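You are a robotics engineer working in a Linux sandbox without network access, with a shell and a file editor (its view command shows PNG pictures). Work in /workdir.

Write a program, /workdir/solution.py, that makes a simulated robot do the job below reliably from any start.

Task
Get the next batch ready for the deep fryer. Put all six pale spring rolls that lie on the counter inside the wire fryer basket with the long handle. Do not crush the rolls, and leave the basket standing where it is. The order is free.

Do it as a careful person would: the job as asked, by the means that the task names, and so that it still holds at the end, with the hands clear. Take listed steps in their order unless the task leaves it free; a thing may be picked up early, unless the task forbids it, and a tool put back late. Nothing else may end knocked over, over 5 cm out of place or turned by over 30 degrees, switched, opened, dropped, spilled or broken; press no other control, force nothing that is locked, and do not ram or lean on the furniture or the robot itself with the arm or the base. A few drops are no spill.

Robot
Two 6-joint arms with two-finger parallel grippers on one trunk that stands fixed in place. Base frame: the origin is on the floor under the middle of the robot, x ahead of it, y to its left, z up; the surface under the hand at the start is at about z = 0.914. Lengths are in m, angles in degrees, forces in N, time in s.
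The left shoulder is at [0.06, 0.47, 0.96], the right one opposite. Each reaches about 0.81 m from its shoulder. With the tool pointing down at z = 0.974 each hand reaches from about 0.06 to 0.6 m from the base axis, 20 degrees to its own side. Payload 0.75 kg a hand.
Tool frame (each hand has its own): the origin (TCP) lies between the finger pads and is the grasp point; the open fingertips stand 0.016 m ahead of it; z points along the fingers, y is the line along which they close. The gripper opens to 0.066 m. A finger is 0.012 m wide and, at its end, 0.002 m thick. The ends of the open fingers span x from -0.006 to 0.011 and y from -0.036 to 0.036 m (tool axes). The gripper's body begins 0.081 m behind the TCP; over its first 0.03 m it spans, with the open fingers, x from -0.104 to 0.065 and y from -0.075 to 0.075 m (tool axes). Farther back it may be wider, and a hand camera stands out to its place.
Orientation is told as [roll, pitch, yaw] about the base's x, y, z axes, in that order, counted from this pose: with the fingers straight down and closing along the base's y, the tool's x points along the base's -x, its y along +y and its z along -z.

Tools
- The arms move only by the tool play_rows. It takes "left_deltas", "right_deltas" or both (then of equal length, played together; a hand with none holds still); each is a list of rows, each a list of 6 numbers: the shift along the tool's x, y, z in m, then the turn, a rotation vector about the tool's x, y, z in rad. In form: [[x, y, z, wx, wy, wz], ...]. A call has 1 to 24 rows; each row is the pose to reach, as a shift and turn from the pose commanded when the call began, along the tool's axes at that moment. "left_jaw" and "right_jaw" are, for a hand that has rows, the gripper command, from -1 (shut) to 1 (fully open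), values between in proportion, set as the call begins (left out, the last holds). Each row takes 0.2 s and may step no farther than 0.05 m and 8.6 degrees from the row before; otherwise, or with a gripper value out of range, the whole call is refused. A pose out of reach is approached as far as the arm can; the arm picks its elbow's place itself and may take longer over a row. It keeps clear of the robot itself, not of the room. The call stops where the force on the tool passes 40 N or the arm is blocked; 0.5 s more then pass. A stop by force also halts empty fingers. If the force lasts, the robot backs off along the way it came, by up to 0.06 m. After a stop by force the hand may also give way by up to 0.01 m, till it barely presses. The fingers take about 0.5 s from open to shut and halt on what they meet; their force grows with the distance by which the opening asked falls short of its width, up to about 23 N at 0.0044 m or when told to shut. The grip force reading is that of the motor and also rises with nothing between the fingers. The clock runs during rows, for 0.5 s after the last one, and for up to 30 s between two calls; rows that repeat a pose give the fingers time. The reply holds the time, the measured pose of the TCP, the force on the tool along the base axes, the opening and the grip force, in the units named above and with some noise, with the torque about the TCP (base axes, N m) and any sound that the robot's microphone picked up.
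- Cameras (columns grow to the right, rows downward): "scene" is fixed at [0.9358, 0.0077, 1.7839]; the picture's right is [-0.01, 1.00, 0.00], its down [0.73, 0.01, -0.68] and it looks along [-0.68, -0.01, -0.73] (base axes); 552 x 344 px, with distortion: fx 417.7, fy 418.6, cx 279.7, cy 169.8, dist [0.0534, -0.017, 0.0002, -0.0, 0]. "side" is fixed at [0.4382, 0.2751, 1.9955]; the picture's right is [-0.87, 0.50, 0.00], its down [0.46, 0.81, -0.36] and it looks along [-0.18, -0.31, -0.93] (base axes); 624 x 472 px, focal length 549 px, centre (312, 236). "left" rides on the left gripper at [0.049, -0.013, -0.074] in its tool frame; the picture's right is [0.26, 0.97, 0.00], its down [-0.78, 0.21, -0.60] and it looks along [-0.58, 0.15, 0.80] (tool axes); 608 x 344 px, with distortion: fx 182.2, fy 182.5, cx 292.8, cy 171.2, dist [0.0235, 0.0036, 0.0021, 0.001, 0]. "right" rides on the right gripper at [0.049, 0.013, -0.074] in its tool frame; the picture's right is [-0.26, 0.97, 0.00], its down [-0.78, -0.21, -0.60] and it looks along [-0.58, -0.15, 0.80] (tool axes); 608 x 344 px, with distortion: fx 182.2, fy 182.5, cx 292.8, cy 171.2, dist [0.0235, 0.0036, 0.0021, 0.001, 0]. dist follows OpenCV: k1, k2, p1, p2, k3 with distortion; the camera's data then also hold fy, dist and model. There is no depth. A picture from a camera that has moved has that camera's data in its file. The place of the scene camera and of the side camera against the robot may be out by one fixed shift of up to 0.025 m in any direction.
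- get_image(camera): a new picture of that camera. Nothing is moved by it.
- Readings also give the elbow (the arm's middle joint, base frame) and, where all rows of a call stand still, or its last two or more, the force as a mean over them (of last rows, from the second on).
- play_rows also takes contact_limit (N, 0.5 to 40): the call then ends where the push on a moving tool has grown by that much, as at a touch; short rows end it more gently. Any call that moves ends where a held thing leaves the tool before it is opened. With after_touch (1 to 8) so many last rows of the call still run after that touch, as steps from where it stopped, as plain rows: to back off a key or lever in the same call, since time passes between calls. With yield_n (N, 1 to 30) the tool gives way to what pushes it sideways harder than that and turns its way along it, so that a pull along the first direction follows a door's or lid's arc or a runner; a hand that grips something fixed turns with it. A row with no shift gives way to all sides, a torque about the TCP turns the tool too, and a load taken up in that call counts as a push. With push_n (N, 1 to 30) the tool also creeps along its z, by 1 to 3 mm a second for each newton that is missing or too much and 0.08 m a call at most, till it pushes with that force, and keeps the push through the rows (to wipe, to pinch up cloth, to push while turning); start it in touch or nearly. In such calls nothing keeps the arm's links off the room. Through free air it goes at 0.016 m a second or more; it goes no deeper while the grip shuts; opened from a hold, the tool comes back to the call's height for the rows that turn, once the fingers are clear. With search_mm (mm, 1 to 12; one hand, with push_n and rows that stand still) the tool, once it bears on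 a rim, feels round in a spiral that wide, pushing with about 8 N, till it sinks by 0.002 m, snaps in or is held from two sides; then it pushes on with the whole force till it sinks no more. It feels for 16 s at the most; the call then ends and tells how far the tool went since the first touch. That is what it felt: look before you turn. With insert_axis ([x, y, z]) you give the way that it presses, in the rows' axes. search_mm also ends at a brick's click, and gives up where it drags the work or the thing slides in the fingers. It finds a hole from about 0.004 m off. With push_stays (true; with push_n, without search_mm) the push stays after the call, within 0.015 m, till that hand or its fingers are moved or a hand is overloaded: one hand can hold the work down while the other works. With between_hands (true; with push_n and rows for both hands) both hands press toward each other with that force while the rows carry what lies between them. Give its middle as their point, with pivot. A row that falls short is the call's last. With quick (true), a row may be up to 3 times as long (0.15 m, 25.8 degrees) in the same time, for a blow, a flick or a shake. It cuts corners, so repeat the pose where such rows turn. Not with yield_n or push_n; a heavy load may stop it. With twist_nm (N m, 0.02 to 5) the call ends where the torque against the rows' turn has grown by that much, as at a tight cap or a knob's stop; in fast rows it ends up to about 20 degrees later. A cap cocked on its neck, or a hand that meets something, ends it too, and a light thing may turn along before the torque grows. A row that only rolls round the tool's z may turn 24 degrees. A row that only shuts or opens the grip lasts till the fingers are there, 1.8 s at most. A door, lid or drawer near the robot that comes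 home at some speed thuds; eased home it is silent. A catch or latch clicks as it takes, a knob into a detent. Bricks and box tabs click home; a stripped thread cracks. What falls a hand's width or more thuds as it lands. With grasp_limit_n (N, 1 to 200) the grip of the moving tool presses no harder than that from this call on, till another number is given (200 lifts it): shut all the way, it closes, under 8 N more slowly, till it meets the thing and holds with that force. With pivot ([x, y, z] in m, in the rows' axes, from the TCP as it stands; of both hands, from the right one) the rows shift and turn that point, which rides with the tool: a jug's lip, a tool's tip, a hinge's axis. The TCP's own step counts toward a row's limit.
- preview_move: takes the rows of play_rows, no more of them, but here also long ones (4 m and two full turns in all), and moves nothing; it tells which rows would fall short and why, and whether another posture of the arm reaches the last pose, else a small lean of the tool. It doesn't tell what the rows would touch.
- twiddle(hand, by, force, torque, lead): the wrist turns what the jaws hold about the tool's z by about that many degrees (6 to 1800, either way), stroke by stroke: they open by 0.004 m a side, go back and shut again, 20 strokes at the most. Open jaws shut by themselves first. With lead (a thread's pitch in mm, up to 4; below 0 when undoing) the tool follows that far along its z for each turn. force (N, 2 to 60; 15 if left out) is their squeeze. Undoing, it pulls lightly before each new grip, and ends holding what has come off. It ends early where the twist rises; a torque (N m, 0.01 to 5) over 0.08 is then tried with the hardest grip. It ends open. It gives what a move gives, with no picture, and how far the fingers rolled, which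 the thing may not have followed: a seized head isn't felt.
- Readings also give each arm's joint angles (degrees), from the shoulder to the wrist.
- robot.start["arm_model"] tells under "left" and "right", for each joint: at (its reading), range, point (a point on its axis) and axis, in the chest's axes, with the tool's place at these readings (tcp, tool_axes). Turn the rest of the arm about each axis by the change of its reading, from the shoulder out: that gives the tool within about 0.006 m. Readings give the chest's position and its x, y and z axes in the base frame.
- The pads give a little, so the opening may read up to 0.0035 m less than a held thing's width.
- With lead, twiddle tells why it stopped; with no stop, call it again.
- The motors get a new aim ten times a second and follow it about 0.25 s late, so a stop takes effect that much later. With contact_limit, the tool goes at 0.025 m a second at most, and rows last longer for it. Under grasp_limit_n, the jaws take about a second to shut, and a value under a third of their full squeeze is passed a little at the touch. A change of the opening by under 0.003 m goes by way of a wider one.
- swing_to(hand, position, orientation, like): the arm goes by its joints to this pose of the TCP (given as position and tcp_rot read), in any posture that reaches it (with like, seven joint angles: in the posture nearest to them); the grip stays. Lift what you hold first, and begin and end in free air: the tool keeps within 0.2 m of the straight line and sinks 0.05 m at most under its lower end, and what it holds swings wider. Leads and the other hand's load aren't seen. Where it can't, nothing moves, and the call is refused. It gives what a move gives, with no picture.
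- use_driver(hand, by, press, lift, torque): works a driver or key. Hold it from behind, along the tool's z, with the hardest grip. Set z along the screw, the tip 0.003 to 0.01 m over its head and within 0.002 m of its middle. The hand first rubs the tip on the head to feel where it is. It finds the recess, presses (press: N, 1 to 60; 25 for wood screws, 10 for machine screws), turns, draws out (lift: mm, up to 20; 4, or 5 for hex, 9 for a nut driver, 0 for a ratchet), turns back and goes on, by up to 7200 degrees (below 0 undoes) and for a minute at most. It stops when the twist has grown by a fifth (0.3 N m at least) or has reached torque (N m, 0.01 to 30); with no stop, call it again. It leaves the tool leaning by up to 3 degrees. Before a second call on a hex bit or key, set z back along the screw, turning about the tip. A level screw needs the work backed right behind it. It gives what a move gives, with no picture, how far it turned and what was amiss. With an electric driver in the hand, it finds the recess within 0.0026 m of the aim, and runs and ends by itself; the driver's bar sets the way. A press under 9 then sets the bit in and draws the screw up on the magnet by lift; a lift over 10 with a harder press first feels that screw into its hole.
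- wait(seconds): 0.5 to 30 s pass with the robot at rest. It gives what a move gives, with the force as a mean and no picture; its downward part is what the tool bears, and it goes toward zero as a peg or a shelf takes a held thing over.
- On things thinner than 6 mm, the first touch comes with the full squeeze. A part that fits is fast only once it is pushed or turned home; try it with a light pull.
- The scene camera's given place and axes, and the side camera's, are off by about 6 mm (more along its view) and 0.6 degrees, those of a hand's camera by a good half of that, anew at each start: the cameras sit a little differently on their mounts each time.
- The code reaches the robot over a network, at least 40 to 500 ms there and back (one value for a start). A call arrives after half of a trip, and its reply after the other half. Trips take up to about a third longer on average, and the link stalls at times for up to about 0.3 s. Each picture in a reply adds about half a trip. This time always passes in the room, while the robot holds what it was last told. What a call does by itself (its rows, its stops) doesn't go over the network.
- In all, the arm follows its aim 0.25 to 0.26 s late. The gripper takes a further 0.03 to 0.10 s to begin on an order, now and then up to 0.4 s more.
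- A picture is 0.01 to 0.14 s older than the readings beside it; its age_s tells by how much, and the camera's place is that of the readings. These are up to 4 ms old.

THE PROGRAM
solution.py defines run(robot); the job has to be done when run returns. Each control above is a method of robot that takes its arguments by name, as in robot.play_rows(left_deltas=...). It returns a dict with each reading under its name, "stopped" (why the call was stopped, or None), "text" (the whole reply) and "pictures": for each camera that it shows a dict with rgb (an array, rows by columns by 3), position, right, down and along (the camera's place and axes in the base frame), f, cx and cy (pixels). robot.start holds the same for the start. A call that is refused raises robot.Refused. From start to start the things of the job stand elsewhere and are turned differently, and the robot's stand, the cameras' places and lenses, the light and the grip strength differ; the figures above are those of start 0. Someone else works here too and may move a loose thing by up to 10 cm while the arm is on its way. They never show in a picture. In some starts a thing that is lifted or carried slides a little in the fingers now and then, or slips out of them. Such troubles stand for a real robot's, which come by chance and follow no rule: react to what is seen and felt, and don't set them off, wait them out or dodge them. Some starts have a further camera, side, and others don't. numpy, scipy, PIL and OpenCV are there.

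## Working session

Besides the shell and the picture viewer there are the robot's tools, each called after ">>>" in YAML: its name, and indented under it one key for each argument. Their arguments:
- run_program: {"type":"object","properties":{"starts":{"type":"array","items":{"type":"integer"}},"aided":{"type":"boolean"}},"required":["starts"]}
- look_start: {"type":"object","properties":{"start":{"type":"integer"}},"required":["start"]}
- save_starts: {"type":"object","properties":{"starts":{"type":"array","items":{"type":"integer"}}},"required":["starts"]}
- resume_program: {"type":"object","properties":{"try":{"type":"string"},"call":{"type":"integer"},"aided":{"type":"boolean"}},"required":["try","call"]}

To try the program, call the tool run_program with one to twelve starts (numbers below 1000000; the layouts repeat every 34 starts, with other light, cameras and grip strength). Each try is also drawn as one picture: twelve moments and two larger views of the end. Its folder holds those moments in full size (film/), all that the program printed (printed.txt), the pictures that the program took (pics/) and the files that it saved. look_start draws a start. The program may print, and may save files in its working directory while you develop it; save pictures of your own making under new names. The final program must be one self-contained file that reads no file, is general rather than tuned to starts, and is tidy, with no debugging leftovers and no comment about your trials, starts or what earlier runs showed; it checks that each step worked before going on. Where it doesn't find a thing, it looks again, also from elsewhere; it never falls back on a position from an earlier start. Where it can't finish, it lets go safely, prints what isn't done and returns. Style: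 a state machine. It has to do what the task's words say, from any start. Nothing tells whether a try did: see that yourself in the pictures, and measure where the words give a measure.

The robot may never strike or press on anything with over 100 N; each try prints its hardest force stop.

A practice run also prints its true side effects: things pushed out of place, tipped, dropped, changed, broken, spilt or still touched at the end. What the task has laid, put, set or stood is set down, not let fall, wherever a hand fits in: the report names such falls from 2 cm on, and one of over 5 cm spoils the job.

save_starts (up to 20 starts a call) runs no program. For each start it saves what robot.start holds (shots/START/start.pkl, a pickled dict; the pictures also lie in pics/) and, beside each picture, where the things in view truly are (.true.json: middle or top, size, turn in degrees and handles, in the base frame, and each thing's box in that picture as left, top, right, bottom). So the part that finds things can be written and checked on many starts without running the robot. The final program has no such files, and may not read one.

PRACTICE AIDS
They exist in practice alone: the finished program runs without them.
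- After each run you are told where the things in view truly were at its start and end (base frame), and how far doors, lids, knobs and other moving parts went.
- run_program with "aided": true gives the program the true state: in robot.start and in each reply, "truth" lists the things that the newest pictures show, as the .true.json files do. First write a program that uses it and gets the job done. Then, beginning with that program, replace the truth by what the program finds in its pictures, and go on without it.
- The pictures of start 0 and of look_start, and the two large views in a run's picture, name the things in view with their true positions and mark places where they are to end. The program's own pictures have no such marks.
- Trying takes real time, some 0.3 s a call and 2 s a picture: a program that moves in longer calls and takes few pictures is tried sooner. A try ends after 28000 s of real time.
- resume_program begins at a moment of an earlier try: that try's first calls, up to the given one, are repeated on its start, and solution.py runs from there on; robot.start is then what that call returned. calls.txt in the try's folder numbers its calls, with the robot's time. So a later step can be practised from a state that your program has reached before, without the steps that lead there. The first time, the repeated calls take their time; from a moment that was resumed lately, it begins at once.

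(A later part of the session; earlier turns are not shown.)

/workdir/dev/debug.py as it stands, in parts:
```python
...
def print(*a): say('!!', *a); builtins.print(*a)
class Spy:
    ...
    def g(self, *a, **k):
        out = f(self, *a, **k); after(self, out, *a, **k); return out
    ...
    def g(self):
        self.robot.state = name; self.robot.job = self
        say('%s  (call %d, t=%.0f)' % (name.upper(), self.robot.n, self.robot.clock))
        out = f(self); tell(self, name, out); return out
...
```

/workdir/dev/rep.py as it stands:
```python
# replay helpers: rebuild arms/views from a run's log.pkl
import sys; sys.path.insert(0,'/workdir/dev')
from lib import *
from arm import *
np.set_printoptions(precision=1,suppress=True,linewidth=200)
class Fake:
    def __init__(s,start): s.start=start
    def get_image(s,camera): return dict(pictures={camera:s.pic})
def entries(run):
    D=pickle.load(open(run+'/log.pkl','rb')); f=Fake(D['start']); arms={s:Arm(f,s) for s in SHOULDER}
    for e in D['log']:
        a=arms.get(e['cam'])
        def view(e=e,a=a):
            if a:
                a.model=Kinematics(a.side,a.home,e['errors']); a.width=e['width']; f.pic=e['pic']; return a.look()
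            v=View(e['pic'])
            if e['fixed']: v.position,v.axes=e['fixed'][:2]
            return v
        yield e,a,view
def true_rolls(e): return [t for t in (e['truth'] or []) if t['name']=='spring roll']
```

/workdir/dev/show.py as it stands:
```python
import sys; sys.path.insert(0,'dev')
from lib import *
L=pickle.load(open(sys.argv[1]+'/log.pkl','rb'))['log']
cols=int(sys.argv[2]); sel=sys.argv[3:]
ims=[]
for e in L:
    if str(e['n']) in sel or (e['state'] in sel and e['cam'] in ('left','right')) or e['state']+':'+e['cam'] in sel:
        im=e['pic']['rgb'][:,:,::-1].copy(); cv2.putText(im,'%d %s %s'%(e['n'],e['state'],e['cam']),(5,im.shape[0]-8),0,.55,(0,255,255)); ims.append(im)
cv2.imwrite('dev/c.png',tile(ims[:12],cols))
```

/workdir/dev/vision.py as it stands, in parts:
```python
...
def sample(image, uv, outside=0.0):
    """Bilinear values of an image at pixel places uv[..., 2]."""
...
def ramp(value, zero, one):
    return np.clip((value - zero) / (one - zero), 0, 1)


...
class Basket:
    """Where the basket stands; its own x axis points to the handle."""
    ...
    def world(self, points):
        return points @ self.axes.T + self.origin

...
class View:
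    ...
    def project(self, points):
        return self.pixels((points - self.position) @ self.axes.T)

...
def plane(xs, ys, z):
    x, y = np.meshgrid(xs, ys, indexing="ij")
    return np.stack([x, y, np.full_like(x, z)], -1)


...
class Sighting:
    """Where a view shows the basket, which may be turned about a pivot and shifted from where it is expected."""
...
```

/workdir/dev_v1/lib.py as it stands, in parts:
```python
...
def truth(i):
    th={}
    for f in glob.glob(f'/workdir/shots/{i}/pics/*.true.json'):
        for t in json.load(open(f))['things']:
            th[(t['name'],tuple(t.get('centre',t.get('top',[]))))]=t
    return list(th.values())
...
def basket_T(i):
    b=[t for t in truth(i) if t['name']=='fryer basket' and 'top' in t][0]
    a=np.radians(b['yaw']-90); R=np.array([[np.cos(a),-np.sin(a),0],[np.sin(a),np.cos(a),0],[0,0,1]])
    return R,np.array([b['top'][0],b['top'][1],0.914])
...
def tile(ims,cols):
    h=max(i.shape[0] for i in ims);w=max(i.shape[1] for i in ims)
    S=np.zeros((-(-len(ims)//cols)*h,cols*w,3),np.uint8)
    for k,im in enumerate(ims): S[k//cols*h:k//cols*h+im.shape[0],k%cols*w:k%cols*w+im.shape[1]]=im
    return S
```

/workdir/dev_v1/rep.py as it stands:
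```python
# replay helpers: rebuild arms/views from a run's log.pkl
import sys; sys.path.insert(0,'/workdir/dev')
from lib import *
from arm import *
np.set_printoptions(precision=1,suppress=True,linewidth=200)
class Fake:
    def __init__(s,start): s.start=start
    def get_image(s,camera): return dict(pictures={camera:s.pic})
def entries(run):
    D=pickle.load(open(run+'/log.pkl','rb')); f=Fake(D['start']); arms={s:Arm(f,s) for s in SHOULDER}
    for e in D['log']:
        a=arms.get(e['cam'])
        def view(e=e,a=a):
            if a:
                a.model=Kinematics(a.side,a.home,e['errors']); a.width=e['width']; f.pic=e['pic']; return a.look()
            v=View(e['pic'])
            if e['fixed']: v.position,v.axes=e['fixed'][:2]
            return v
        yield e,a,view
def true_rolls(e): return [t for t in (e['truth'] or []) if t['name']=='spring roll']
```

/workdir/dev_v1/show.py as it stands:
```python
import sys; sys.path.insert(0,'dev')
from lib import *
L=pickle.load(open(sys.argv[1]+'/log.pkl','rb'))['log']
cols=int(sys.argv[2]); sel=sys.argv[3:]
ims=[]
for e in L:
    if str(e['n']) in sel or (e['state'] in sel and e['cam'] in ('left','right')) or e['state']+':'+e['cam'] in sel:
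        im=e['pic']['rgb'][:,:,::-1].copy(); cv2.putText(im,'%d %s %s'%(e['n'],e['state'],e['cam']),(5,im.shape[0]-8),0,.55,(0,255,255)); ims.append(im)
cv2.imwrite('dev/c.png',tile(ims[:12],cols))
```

```bash
cd /workdir; python3 dev/show.py runs/012_start2 3 inspect; python3 - <<'E'
import sys; sys.path.insert(0,'dev')
from lib import *
for i in range(34):
    R,t=basket_T(i); T=truth(i)
    rs=[x['centre'][:2] for x in T if x['name']=='spring roll']
    D=[np.linalg.norm(t[:2]-[.06,s*.47]) for s in(1,-1)]
    print(i,t[:2],'%.0f'%np.degrees(np.arctan2(R[1,0],R[0,0])),'D %.3f %.3f'%tuple(D),sorted(set(x['name'] for x in T)-{'spring roll','fryer basket'}))
E
```

```text
0 [ 0.419 -0.004] -5 D 0.595 0.588 ['dinner plate', 'kitchen scale', 'kitchen scale tare button', 'raw chicken nugget', 'tea towel', 'trivet']
1 [ 0.44 -0.05] 0 D 0.644 0.566 ['dinner plate', 'kitchen scale tare button', 'raw chicken nugget', 'tea towel', 'trivet']
2 [ 0.49 -0.05] 0 D 0.675 0.601 ['raw chicken nugget', 'tea towel', 'trivet']
3 [0.488 0.019] -1 D 0.622 0.650 ['kitchen scale tare button', 'raw chicken nugget', 'tea towel', 'trivet']
4 [ 0.525 -0.003] 11 D 0.663 0.659 ['kitchen scale tare button', 'raw chicken nugget', 'tea towel', 'trivet']
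5 [0.494 0.029] -15 D 0.619 0.661 ['tea towel', 'trivet']
6 [0.491 0.027] 4 D 0.618 0.658 ['kitchen scale tare button', 'raw chicken nugget', 'tea towel', 'trivet']
7 [0.44 0.05] 0 D 0.566 0.644 ['dinner plate', 'kitchen scale', 'kitchen scale tare button', 'raw chicken nugget', 'tea towel', 'trivet']
8 [0.44 0.05] 0 D 0.566 0.644 ['dinner plate', 'kitchen scale', 'kitchen scale tare button', 'raw chicken nugget', 'tea towel', 'trivet']
9 [0.469 0.006] 0 D 0.619 0.628 ['dinner plate', 'kitchen scale', 'kitchen scale tare button', 'raw chicken nugget', 'tea towel', 'trivet']
10 [0.44  0.023] -1 D 0.587 0.622 ['kitchen scale tare button', 'raw chicken nugget', 'tea towel', 'trivet']
11 [0.439 0.007] -12 D 0.598 0.609 ['dinner plate', 'kitchen scale', 'kitchen scale tare button', 'raw chicken nugget', 'tea towel', 'trivet']
12 [0.44 0.  ] 0 D 0.604 0.604 ['dinner plate', 'kitchen scale', 'kitchen scale tare button', 'raw chicken nugget', 'tea towel', 'trivet']
13 [0.502 0.017] 1 D 0.633 0.658 ['dinner plate', 'kitchen scale', 'kitchen scale tare button', 'raw chicken nugget', 'tea towel', 'trivet']
14 [0.39 0.  ] 0 D 0.574 0.574 ['dinner plate', 'kitchen scale', 'kitchen scale tare button', 'raw chicken nugget', 'tea towel', 'trivet']
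15 [ 0.52  -0.044] 4 D 0.690 0.627 ['tea towel', 'trivet']
16 [ 0.49 -0.05] 0 D 0.675 0.601 ['raw chicken nugget', 'tea towel', 'trivet']
17 [0.44 0.05] 0 D 0.566 0.644 ['dinner plate', 'kitchen scale', 'kitchen scale tare button', 'raw chicken nugget', 'tea towel', 'trivet']
18 [0.49 0.  ] 0 D 0.637 0.637 ['kitchen scale tare button', 'raw chicken nugget', 'tea towel', 'trivet']
19 [0.54 0.  ] 0 D 0.672 0.672 ['tea towel', 'trivet']
20 [0.39 0.  ] 0 D 0.574 0.574 ['dinner plate', 'kitchen scale', 'kitchen scale tare button', 'raw chicken nugget', 'tea towel', 'trivet']
21 [0.447 0.051] -2 D 0.570 0.649 ['dinner plate', 'kitchen scale', 'kitchen scale tare button', 'raw chicken nugget', 'tea towel', 'trivet']
22 [0.345 0.016] -2 D 0.536 0.563 ['dinner plate', 'kitchen scale', 'kitchen scale tare button', 'raw chicken nugget', 'tea towel', 'trivet']
23 [0.491 0.015] -3 D 0.627 0.649 ['tea towel', 'trivet']
24 [ 0.419 -0.029] 8 D 0.615 0.569 ['kitchen scale tare button', 'raw chicken nugget', 'tea towel', 'trivet']
25 [ 0.495 -0.108] 6 D 0.723 0.566 ['tea towel', 'trivet']
26 [ 0.452 -0.012] -1 D 0.621 0.603 ['dinner plate', 'kitchen scale', 'kitchen scale tare button', 'raw chicken nugget', 'tea towel', 'trivet']
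27 [ 0.401 -0.049] 6 D 0.621 0.542 ['kitchen scale tare button', 'raw chicken nugget', 'tea towel', 'trivet']
28 [0.49 0.  ] 0 D 0.637 0.637 ['kitchen scale tare button', 'raw chicken nugget', 'tea towel', 'trivet']
29 [ 0.415 -0.013] 2 D 0.599 0.579 ['kitchen scale tare button', 'raw chicken nugget', 'tea towel', 'trivet']
30 [0.469 0.024] 6 D 0.605 0.641 ['kitchen scale tare button', 'raw chicken nugget', 'tea towel', 'trivet']
31 [ 0.535 -0.014] -8 D 0.678 0.658 ['kitchen scale tare button', 'raw chicken nugget', 'tea towel', 'trivet']
32 [0.513 0.018] -17 D 0.640 0.666 ['dinner plate', 'kitchen scale', 'kitchen scale tare button', 'raw chicken nugget', 'tea towel', 'trivet']
33 [0.49 0.1 ] 0 D 0.567 0.714 ['kitchen scale tare button', 'raw chicken nugget', 'tea towel']
```

View /workdir/dev/c.png

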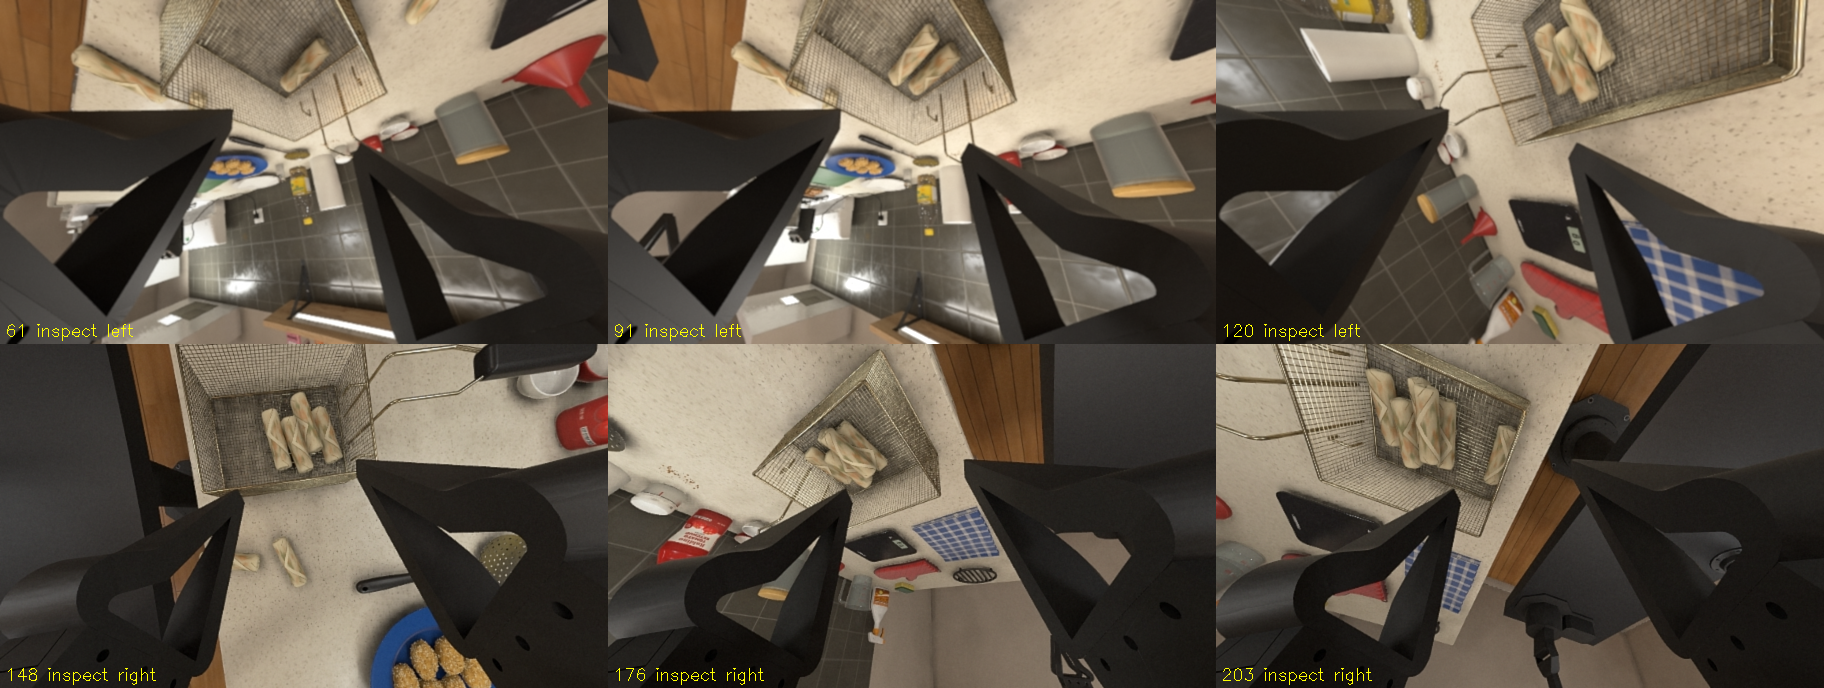

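```bash
cd /workdir
cat > dev/t_hover.py <<'E'
from rep import *
import time
rng=np.random.default_rng(0)
for run in ['012_start2','012_start6','012_start25']:
    for e,a,view in entries('runs/'+run):
        if a and e['state'] in('carry','inspect','approach') and not(run[-2:]=='25' and 90<e['n']<180):
            v=view(); b=Basket(*e['basket']); t=time.time()
            s=Sighting(v,b,b.origin,[.4,.4,1.5],[.005,.005,.002],rng,3); t=time.time()-t
            W=[]
            for d in (.02,.04,.08):
                an=rng.uniform(0,6.28); g=Basket(*b.origin[:2]+d*np.array([np.cos(an),np.sin(an)]),b.heading)
                w=Sighting(v,g,g.origin,[.4,.4,1.5],[.005,.005,.002],rng,3); W.append('%.2f/%2.0f(%2.0f)'%(w.share,w.found,np.linalg.norm(w.origin-b.origin)*1e3))
            print(run[9:],e['n'],e['state'][:3],e['cam'][0],'share %.2f found %2.0f'%(s.share,s.found),(s.origin-b.origin)*1e3,'%.1f'%(s.basket.heading-b.heading),'| wrong',*W)
print(t)
E
cd /workdir && python3 dev/t_hover.py; python3 dev/show.py runs/012_start6 3 carry
```

```text
2 39 app l share 0.20 found  5 [-2.   1.  -1.1] 0.1 | wrong 0.19/ 5(18) 0.09/ 1(38) 0.23/ 7(87)
2 50 car l share 0.23 found  9 [-7.8 -4.1 -3.6] 0.4 | wrong 0.21/ 9(19) 0.19/ 8(31) 0.04/ 2(79)
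2 61 ins l share 0.77 found 25 [ 0.6  0.3 -1.7] -0.7 | wrong 0.77/25( 2) 0.33/13(43) 0.18/ 6(78)
2 66 app l share 0.58 found 14 [-2.4  1.3 -0.3] 0.2 | wrong 0.54/13( 8) 0.40/11(43) 0.08/ 5(78)
2 77 car l share 0.54 found 13 [ 7.  -3.2 -3.5] 0.1 | wrong 0.52/12( 5) 0.24/ 3(44) 0.10/ 2(78)
2 80 car l share 0.61 found 14 [ 6.  -2.2 -2.8] -0.0 | wrong 0.60/13( 4) 0.13/ 7(33) 0.13/ 2(88)
2 91 ins l share 0.80 found 25 [ 1.  -0.1 -1.5] -0.3 | wrong 0.32/14(26) 0.17/ 6(42) 0.30/12(67)
2 96 app l share 0.75 found 12 [ 1.9  1.  -1.2] 0.2 | wrong 0.75/12( 7) 0.64/10(32) 0.45/ 8(86)
2 109 car l share 0.66 found 19 [ 2.  -2.2 -2.2] -0.0 | wrong 0.34/12(17) 0.39/ 9(36) 0.21/ 4(87)
2 120 ins l share 0.76 found 23 [-0.9  0.1 -0.1] 1.0 | wrong 0.41/16(16) 0.48/16(28) 0.23/ 4(80)
2 126 app r share 0.00 found  0 [ 0. -0. -0.] -0.0 | wrong 0.00/ 0(20) 0.00/ 0(40) 0.00/ 0(80)
2 137 car r share 0.79 found 18 [ 3.1  0.2 -2.4] 0.6 | wrong 0.81/18( 4) 0.44/11(35) 0.35/ 9(76)
2 148 ins r share 0.75 found 32 [ 1.8  0.7 -1.9] -0.1 | wrong 0.75/32( 3) 0.22/ 7(36) 0.29/ 9(82)
2 154 app r share 0.63 found 10 [ 0.2 -1.1 -1.5] 0.4 | wrong 0.42/ 6(16) 0.35/ 5(41) 0.25/ 4(80)
2 165 car r share 0.60 found 14 [ 1.5  0.3 -2.6] 0.7 | wrong 0.41/11(15) 0.40/11(28) 0.28/ 6(85)
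2 176 ins r share 0.69 found 24 [ 0.3  0.2 -1. ] 0.0 | wrong 0.68/24( 1) 0.34/13(42) 0.21/11(83)
2 181 app r share 0.81 found 20 [ 1.4 -2.5 -1. ] 0.1 | wrong 0.80/20( 3) 0.50/15(34) 0.21/ 5(77)
2 192 car r share 0.68 found 17 [ 2.   0.9 -2.5] 0.8 | wrong 0.56/16( 6) 0.41/ 9(37) 0.22/ 4(91)
2 203 ins r share 0.71 found 23 [ 1.9 -0.  -0.7] 1.1 | wrong 0.72/23( 3) 0.21/ 5(43) 0.11/ 3(81)
6 35 app r share 0.42 found 12 [ 2.7 -0.9 -0. ] -0.9 | wrong 0.39/11(10) 0.31/ 7(36) 0.31/ 8(79)
6 46 car r share 0.41 found 11 [-16.7   3.9  -4.4] 1.1 | wrong 0.08/ 3(22) 0.06/ 3(42) 0.29/ 6(90)
6 57 ins r share 0.76 found 29 [ 1.   2.6 -0.6] -0.6 | wrong 0.76/29( 3) 0.28/10(59) 0.21/ 7(86)
6 62 app r share 0.51 found 17 [-4.9 -1.9 -0.1] 2.2 | wrong 0.49/17( 5) 0.33/10(35) 0.26/11(79)
6 73 car r share 0.53 found 13 [ 3.7  3.1 -5.4] 0.5 | wrong 0.32/ 5(22) 0.35/11(27) 0.24/ 8(77)
6 84 ins r share 0.73 found 25 [ 0.9 -1.2 -0.8] -0.9 | wrong 0.73/25( 1) 0.36/13(39) 0.20/ 8(74)
6 89 app r share 0.75 found 17 [1.1 2.4 0.5] 0.8 | wrong 0.68/17( 7) 0.40/ 9(34) 0.45/13(72)
6 101 app l share 0.40 found  6 [ 1.2 -0.2  0.8] -0.1 | wrong 0.46/ 7(30) 0.36/ 6(39) 0.20/ 3(80)
6 112 app l share 0.67 found 10 [1.9 0.8 3.6] -3.0 | wrong 0.36/ 5(14) 0.36/ 6(45) 0.06/ 1(83)
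6 125 car l share 0.59 found 19 [ 1.4 -0.3 -2.3] 0.1 | wrong 0.58/18( 2) 0.43/15(56) 0.56/16(69)
6 136 ins l share 0.76 found 33 [-1.   1.5  0. ] -0.9 | wrong 0.76/33( 4) 0.18/ 7(44) 0.19/ 7(83)
6 141 app l share 0.00 found  0 [-0. -0.  0.] -0.0 | wrong 0.00/ 0(20) 0.00/ 0(40) 0.00/ 0(80)
6 153 car l share 0.69 found 15 [-1.6 -1.  -0. ] 0.6 | wrong 0.69/15( 3) 0.49/13(27) 0.32/ 8(78)
6 164 ins l share 0.77 found 29 [-0.1  0.1  0.5] -0.2 | wrong 0.77/30( 1) 0.20/ 8(43) 0.17/ 6(93)
6 170 app r share 0.00 found  0 [0. 0. 0.] 0.0 | wrong 0.00/ 0(20) 0.00/ 0(40) 0.00/ 0(80)
6 182 car r share 0.50 found  7 [ 0.2  1.7 -1.2] 0.4 | wrong 0.48/ 7( 8) 0.24/ 6(41) 0.25/ 5(78)
6 193 ins r share 0.73 found 33 [-0.2 -0.3 -0.4] 0.4 | wrong 0.75/34( 3) 0.24/10(44) 0.43/16(87)
6 199 app l share 0.25 found  4 [-1.4  1.8 -0.7] 0.1 | wrong 0.28/ 4(21) 0.26/ 4(36) 0.00/ 0(80)
6 212 car l share 0.56 found  9 [ 3.5 -0.4 -0.4] 0.5 | wrong 0.22/ 4(26) 0.21/ 4(44) 0.24/ 5(72)
6 223 ins l share 0.75 found 21 [-2.1 -0.5  0.5] -0.5 | wrong 0.74/20( 2) 0.27/ 7(49) 0.25/ 6(78)
25 36 app l share 0.01 found  5 [ 5.   7.2 -1. ] 1.7 | wrong 0.02/ 5(20) 0.00/ 0(43) 0.00/ 0(78)
25 48 app r share 0.00 found  0 [-0.  0. -0.] 0.0 | wrong 0.00/ 0(20) 0.00/ 0(40) 0.00/ 0(80)
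25 60 car r share 0.50 found 13 [ 4.4  5.2 -1.9] 2.8 | wrong 0.39/10(19) 0.32/ 7(38) 0.19/ 4(75)
25 71 ins r share 0.57 found 23 [-0.1 -0.8 -0.2] -0.5 | wrong 0.51/21( 4) 0.15/ 8(42) 0.22/ 8(86)
25 77 app l share 0.71 found 13 [-2.5 -0.7 -1.8] -0.1 | wrong 0.72/13( 5) 0.43/ 9(38) 0.31/ 7(90)
25 88 car l share 0.64 found 21 [-0.2 -2.4 -0.7] 1.4 | wrong 0.66/22( 3) 0.49/18(33) 0.13/ 2(81)
25 183 ins l share 0.72 found 28 [ 2.4 -5.6 -0.1] 0.6 | wrong 0.73/29( 8) 0.39/19(35) 0.18/ 5(78)
25 189 app r share 0.00 found  0 [0. 0. 0.] -0.0 | wrong 0.00/ 0(20) 0.00/ 0(40) 0.00/ 0(80)
25 201 car r share 0.66 found 18 [ 4.   2.9 -2.5] 1.3 | wrong 0.36/11(21) 0.39/10(36) 0.40/10(81)
25 212 ins r share 0.67 found 27 [ 2.3  0.  -1.1] 0.1 | wrong 0.67/27( 2) 0.22/ 8(43) 0.11/ 5(81)
25 217 app r share 0.62 found 15 [ 2.1 -1.7  0. ] 2.6 | wrong 0.61/14( 4) 0.33/ 9(39) 0.18/ 5(73)
25 228 car r share 0.82 found 20 [ 3.1  1.  -2.5] 0.2 | wrong 0.51/16(16) 0.77/20( 5) 0.36/11(85)
25 239 ins r share 0.72 found 28 [ 1.2 -0.4 -1.4] 0.7 | wrong 0.72/28( 2) 0.42/19(30) 0.23/ 9(84)
25 244 app r share 0.26 found  4 [ 5.  -1.9 -0.6] -0.0 | wrong 0.08/ 1(24) 0.01/ 0(39) 0.27/ 4(82)
25 255 car r share 0.47 found  8 [ 3.7  0.7 -2. ] 1.1 | wrong 0.46/ 7( 5) 0.33/ 6(55) 0.19/ 3(79)
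25 266 ins r share 0.72 found 33 [-1.4  0.6  2.4] 0.5 | wrong 0.73/33( 3) 0.50/17(34) 0.33/15(75)
25 272 app l share 0.00 found  0 [-0.  0.  0.] -0.0 | wrong 0.02/ 2(25) 0.03/ 2(40) 0.00/ 0(80)
25 277 app l share 0.00 found  3 [ 2.8  5.1 -0.2] 2.5 | wrong 0.00/ 3(21) 0.00/ 3(40) 0.01/ 0(81)
25 289 app l share 0.00 found  4 [ 5.5  6.2 -0.3] 1.9 | wrong 0.00/ 3(19) 0.00/ 0(39) 0.02/ 1(77)
0.3273019790649414
```

View /workdir/dev/c.png

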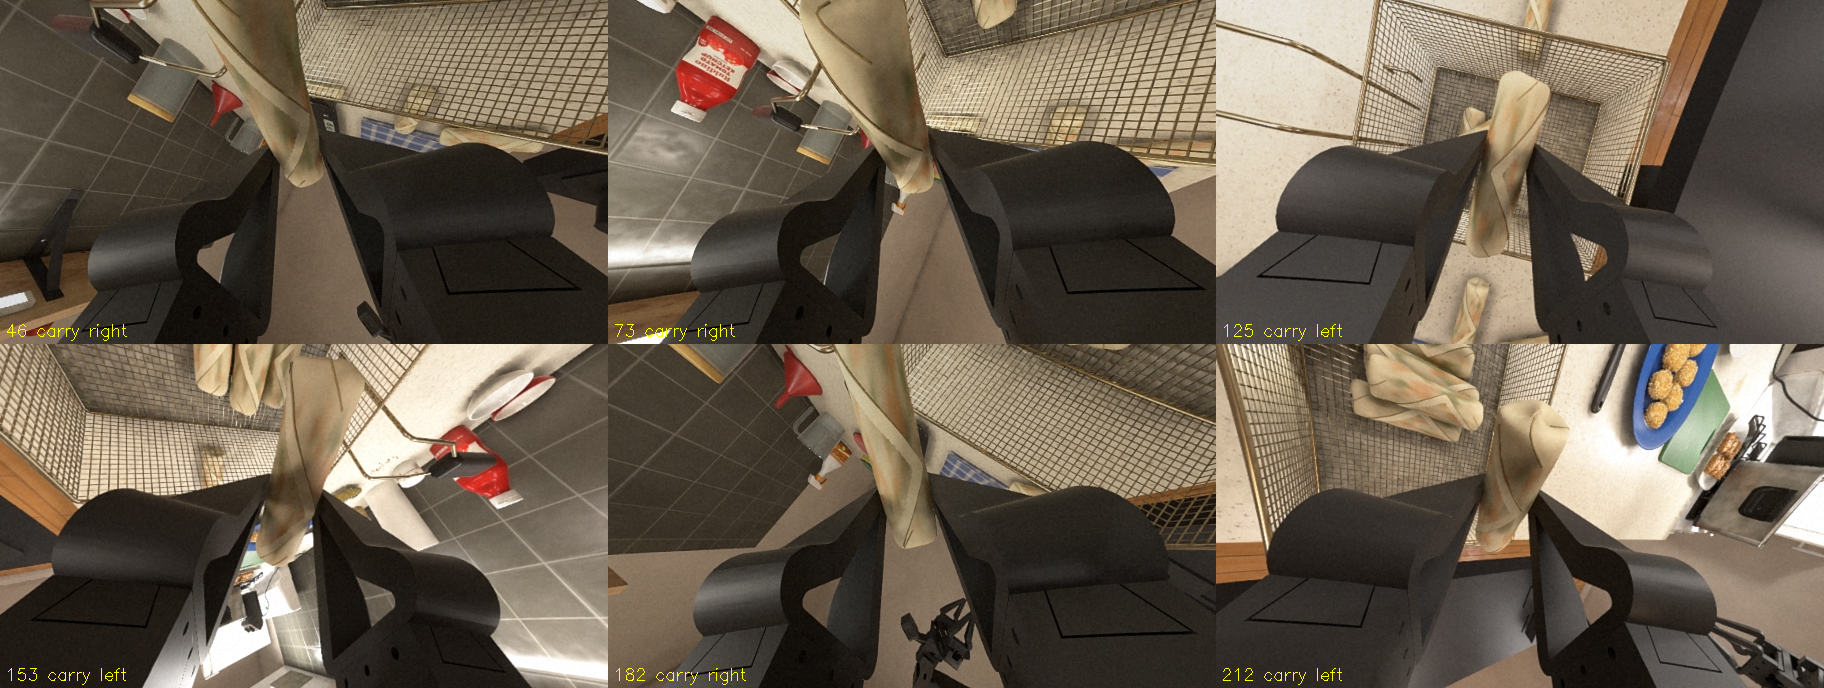

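```bash
cd /workdir; cat > dev/t_pile.py <<'E'
from rep import *
ims=[]
for run in ['012_start2','012_start6','012_start25']:
    for e,a,view in entries('runs/'+run):
        if a and e['state']=='inspect':
            v=view(); b=Basket(*e['basket'])
            P=b.world(plane(np.arange(.125,-.125,-.00125),np.arange(.1,-.1,-.00125),.016))
            uv=v.project(P); rgb=sample(e['pic']['rgb'][:,:,::-1].copy(),uv)
            m=sample(v.pastry,uv); r=sample(v.rough,uv); l=sample(v.light,uv)
            m2=m*ramp(r,.075,.05)
            ims.append(np.hstack([rgb,np.dstack([m*255]*3).astype(np.uint8),np.dstack([np.clip(r*2500,0,255)]*3).astype(np.uint8)]))
cv2.imwrite('dev/c.png',tile(ims,4))
E
python3 dev/t_pile.py
```

```text
(no output)
```

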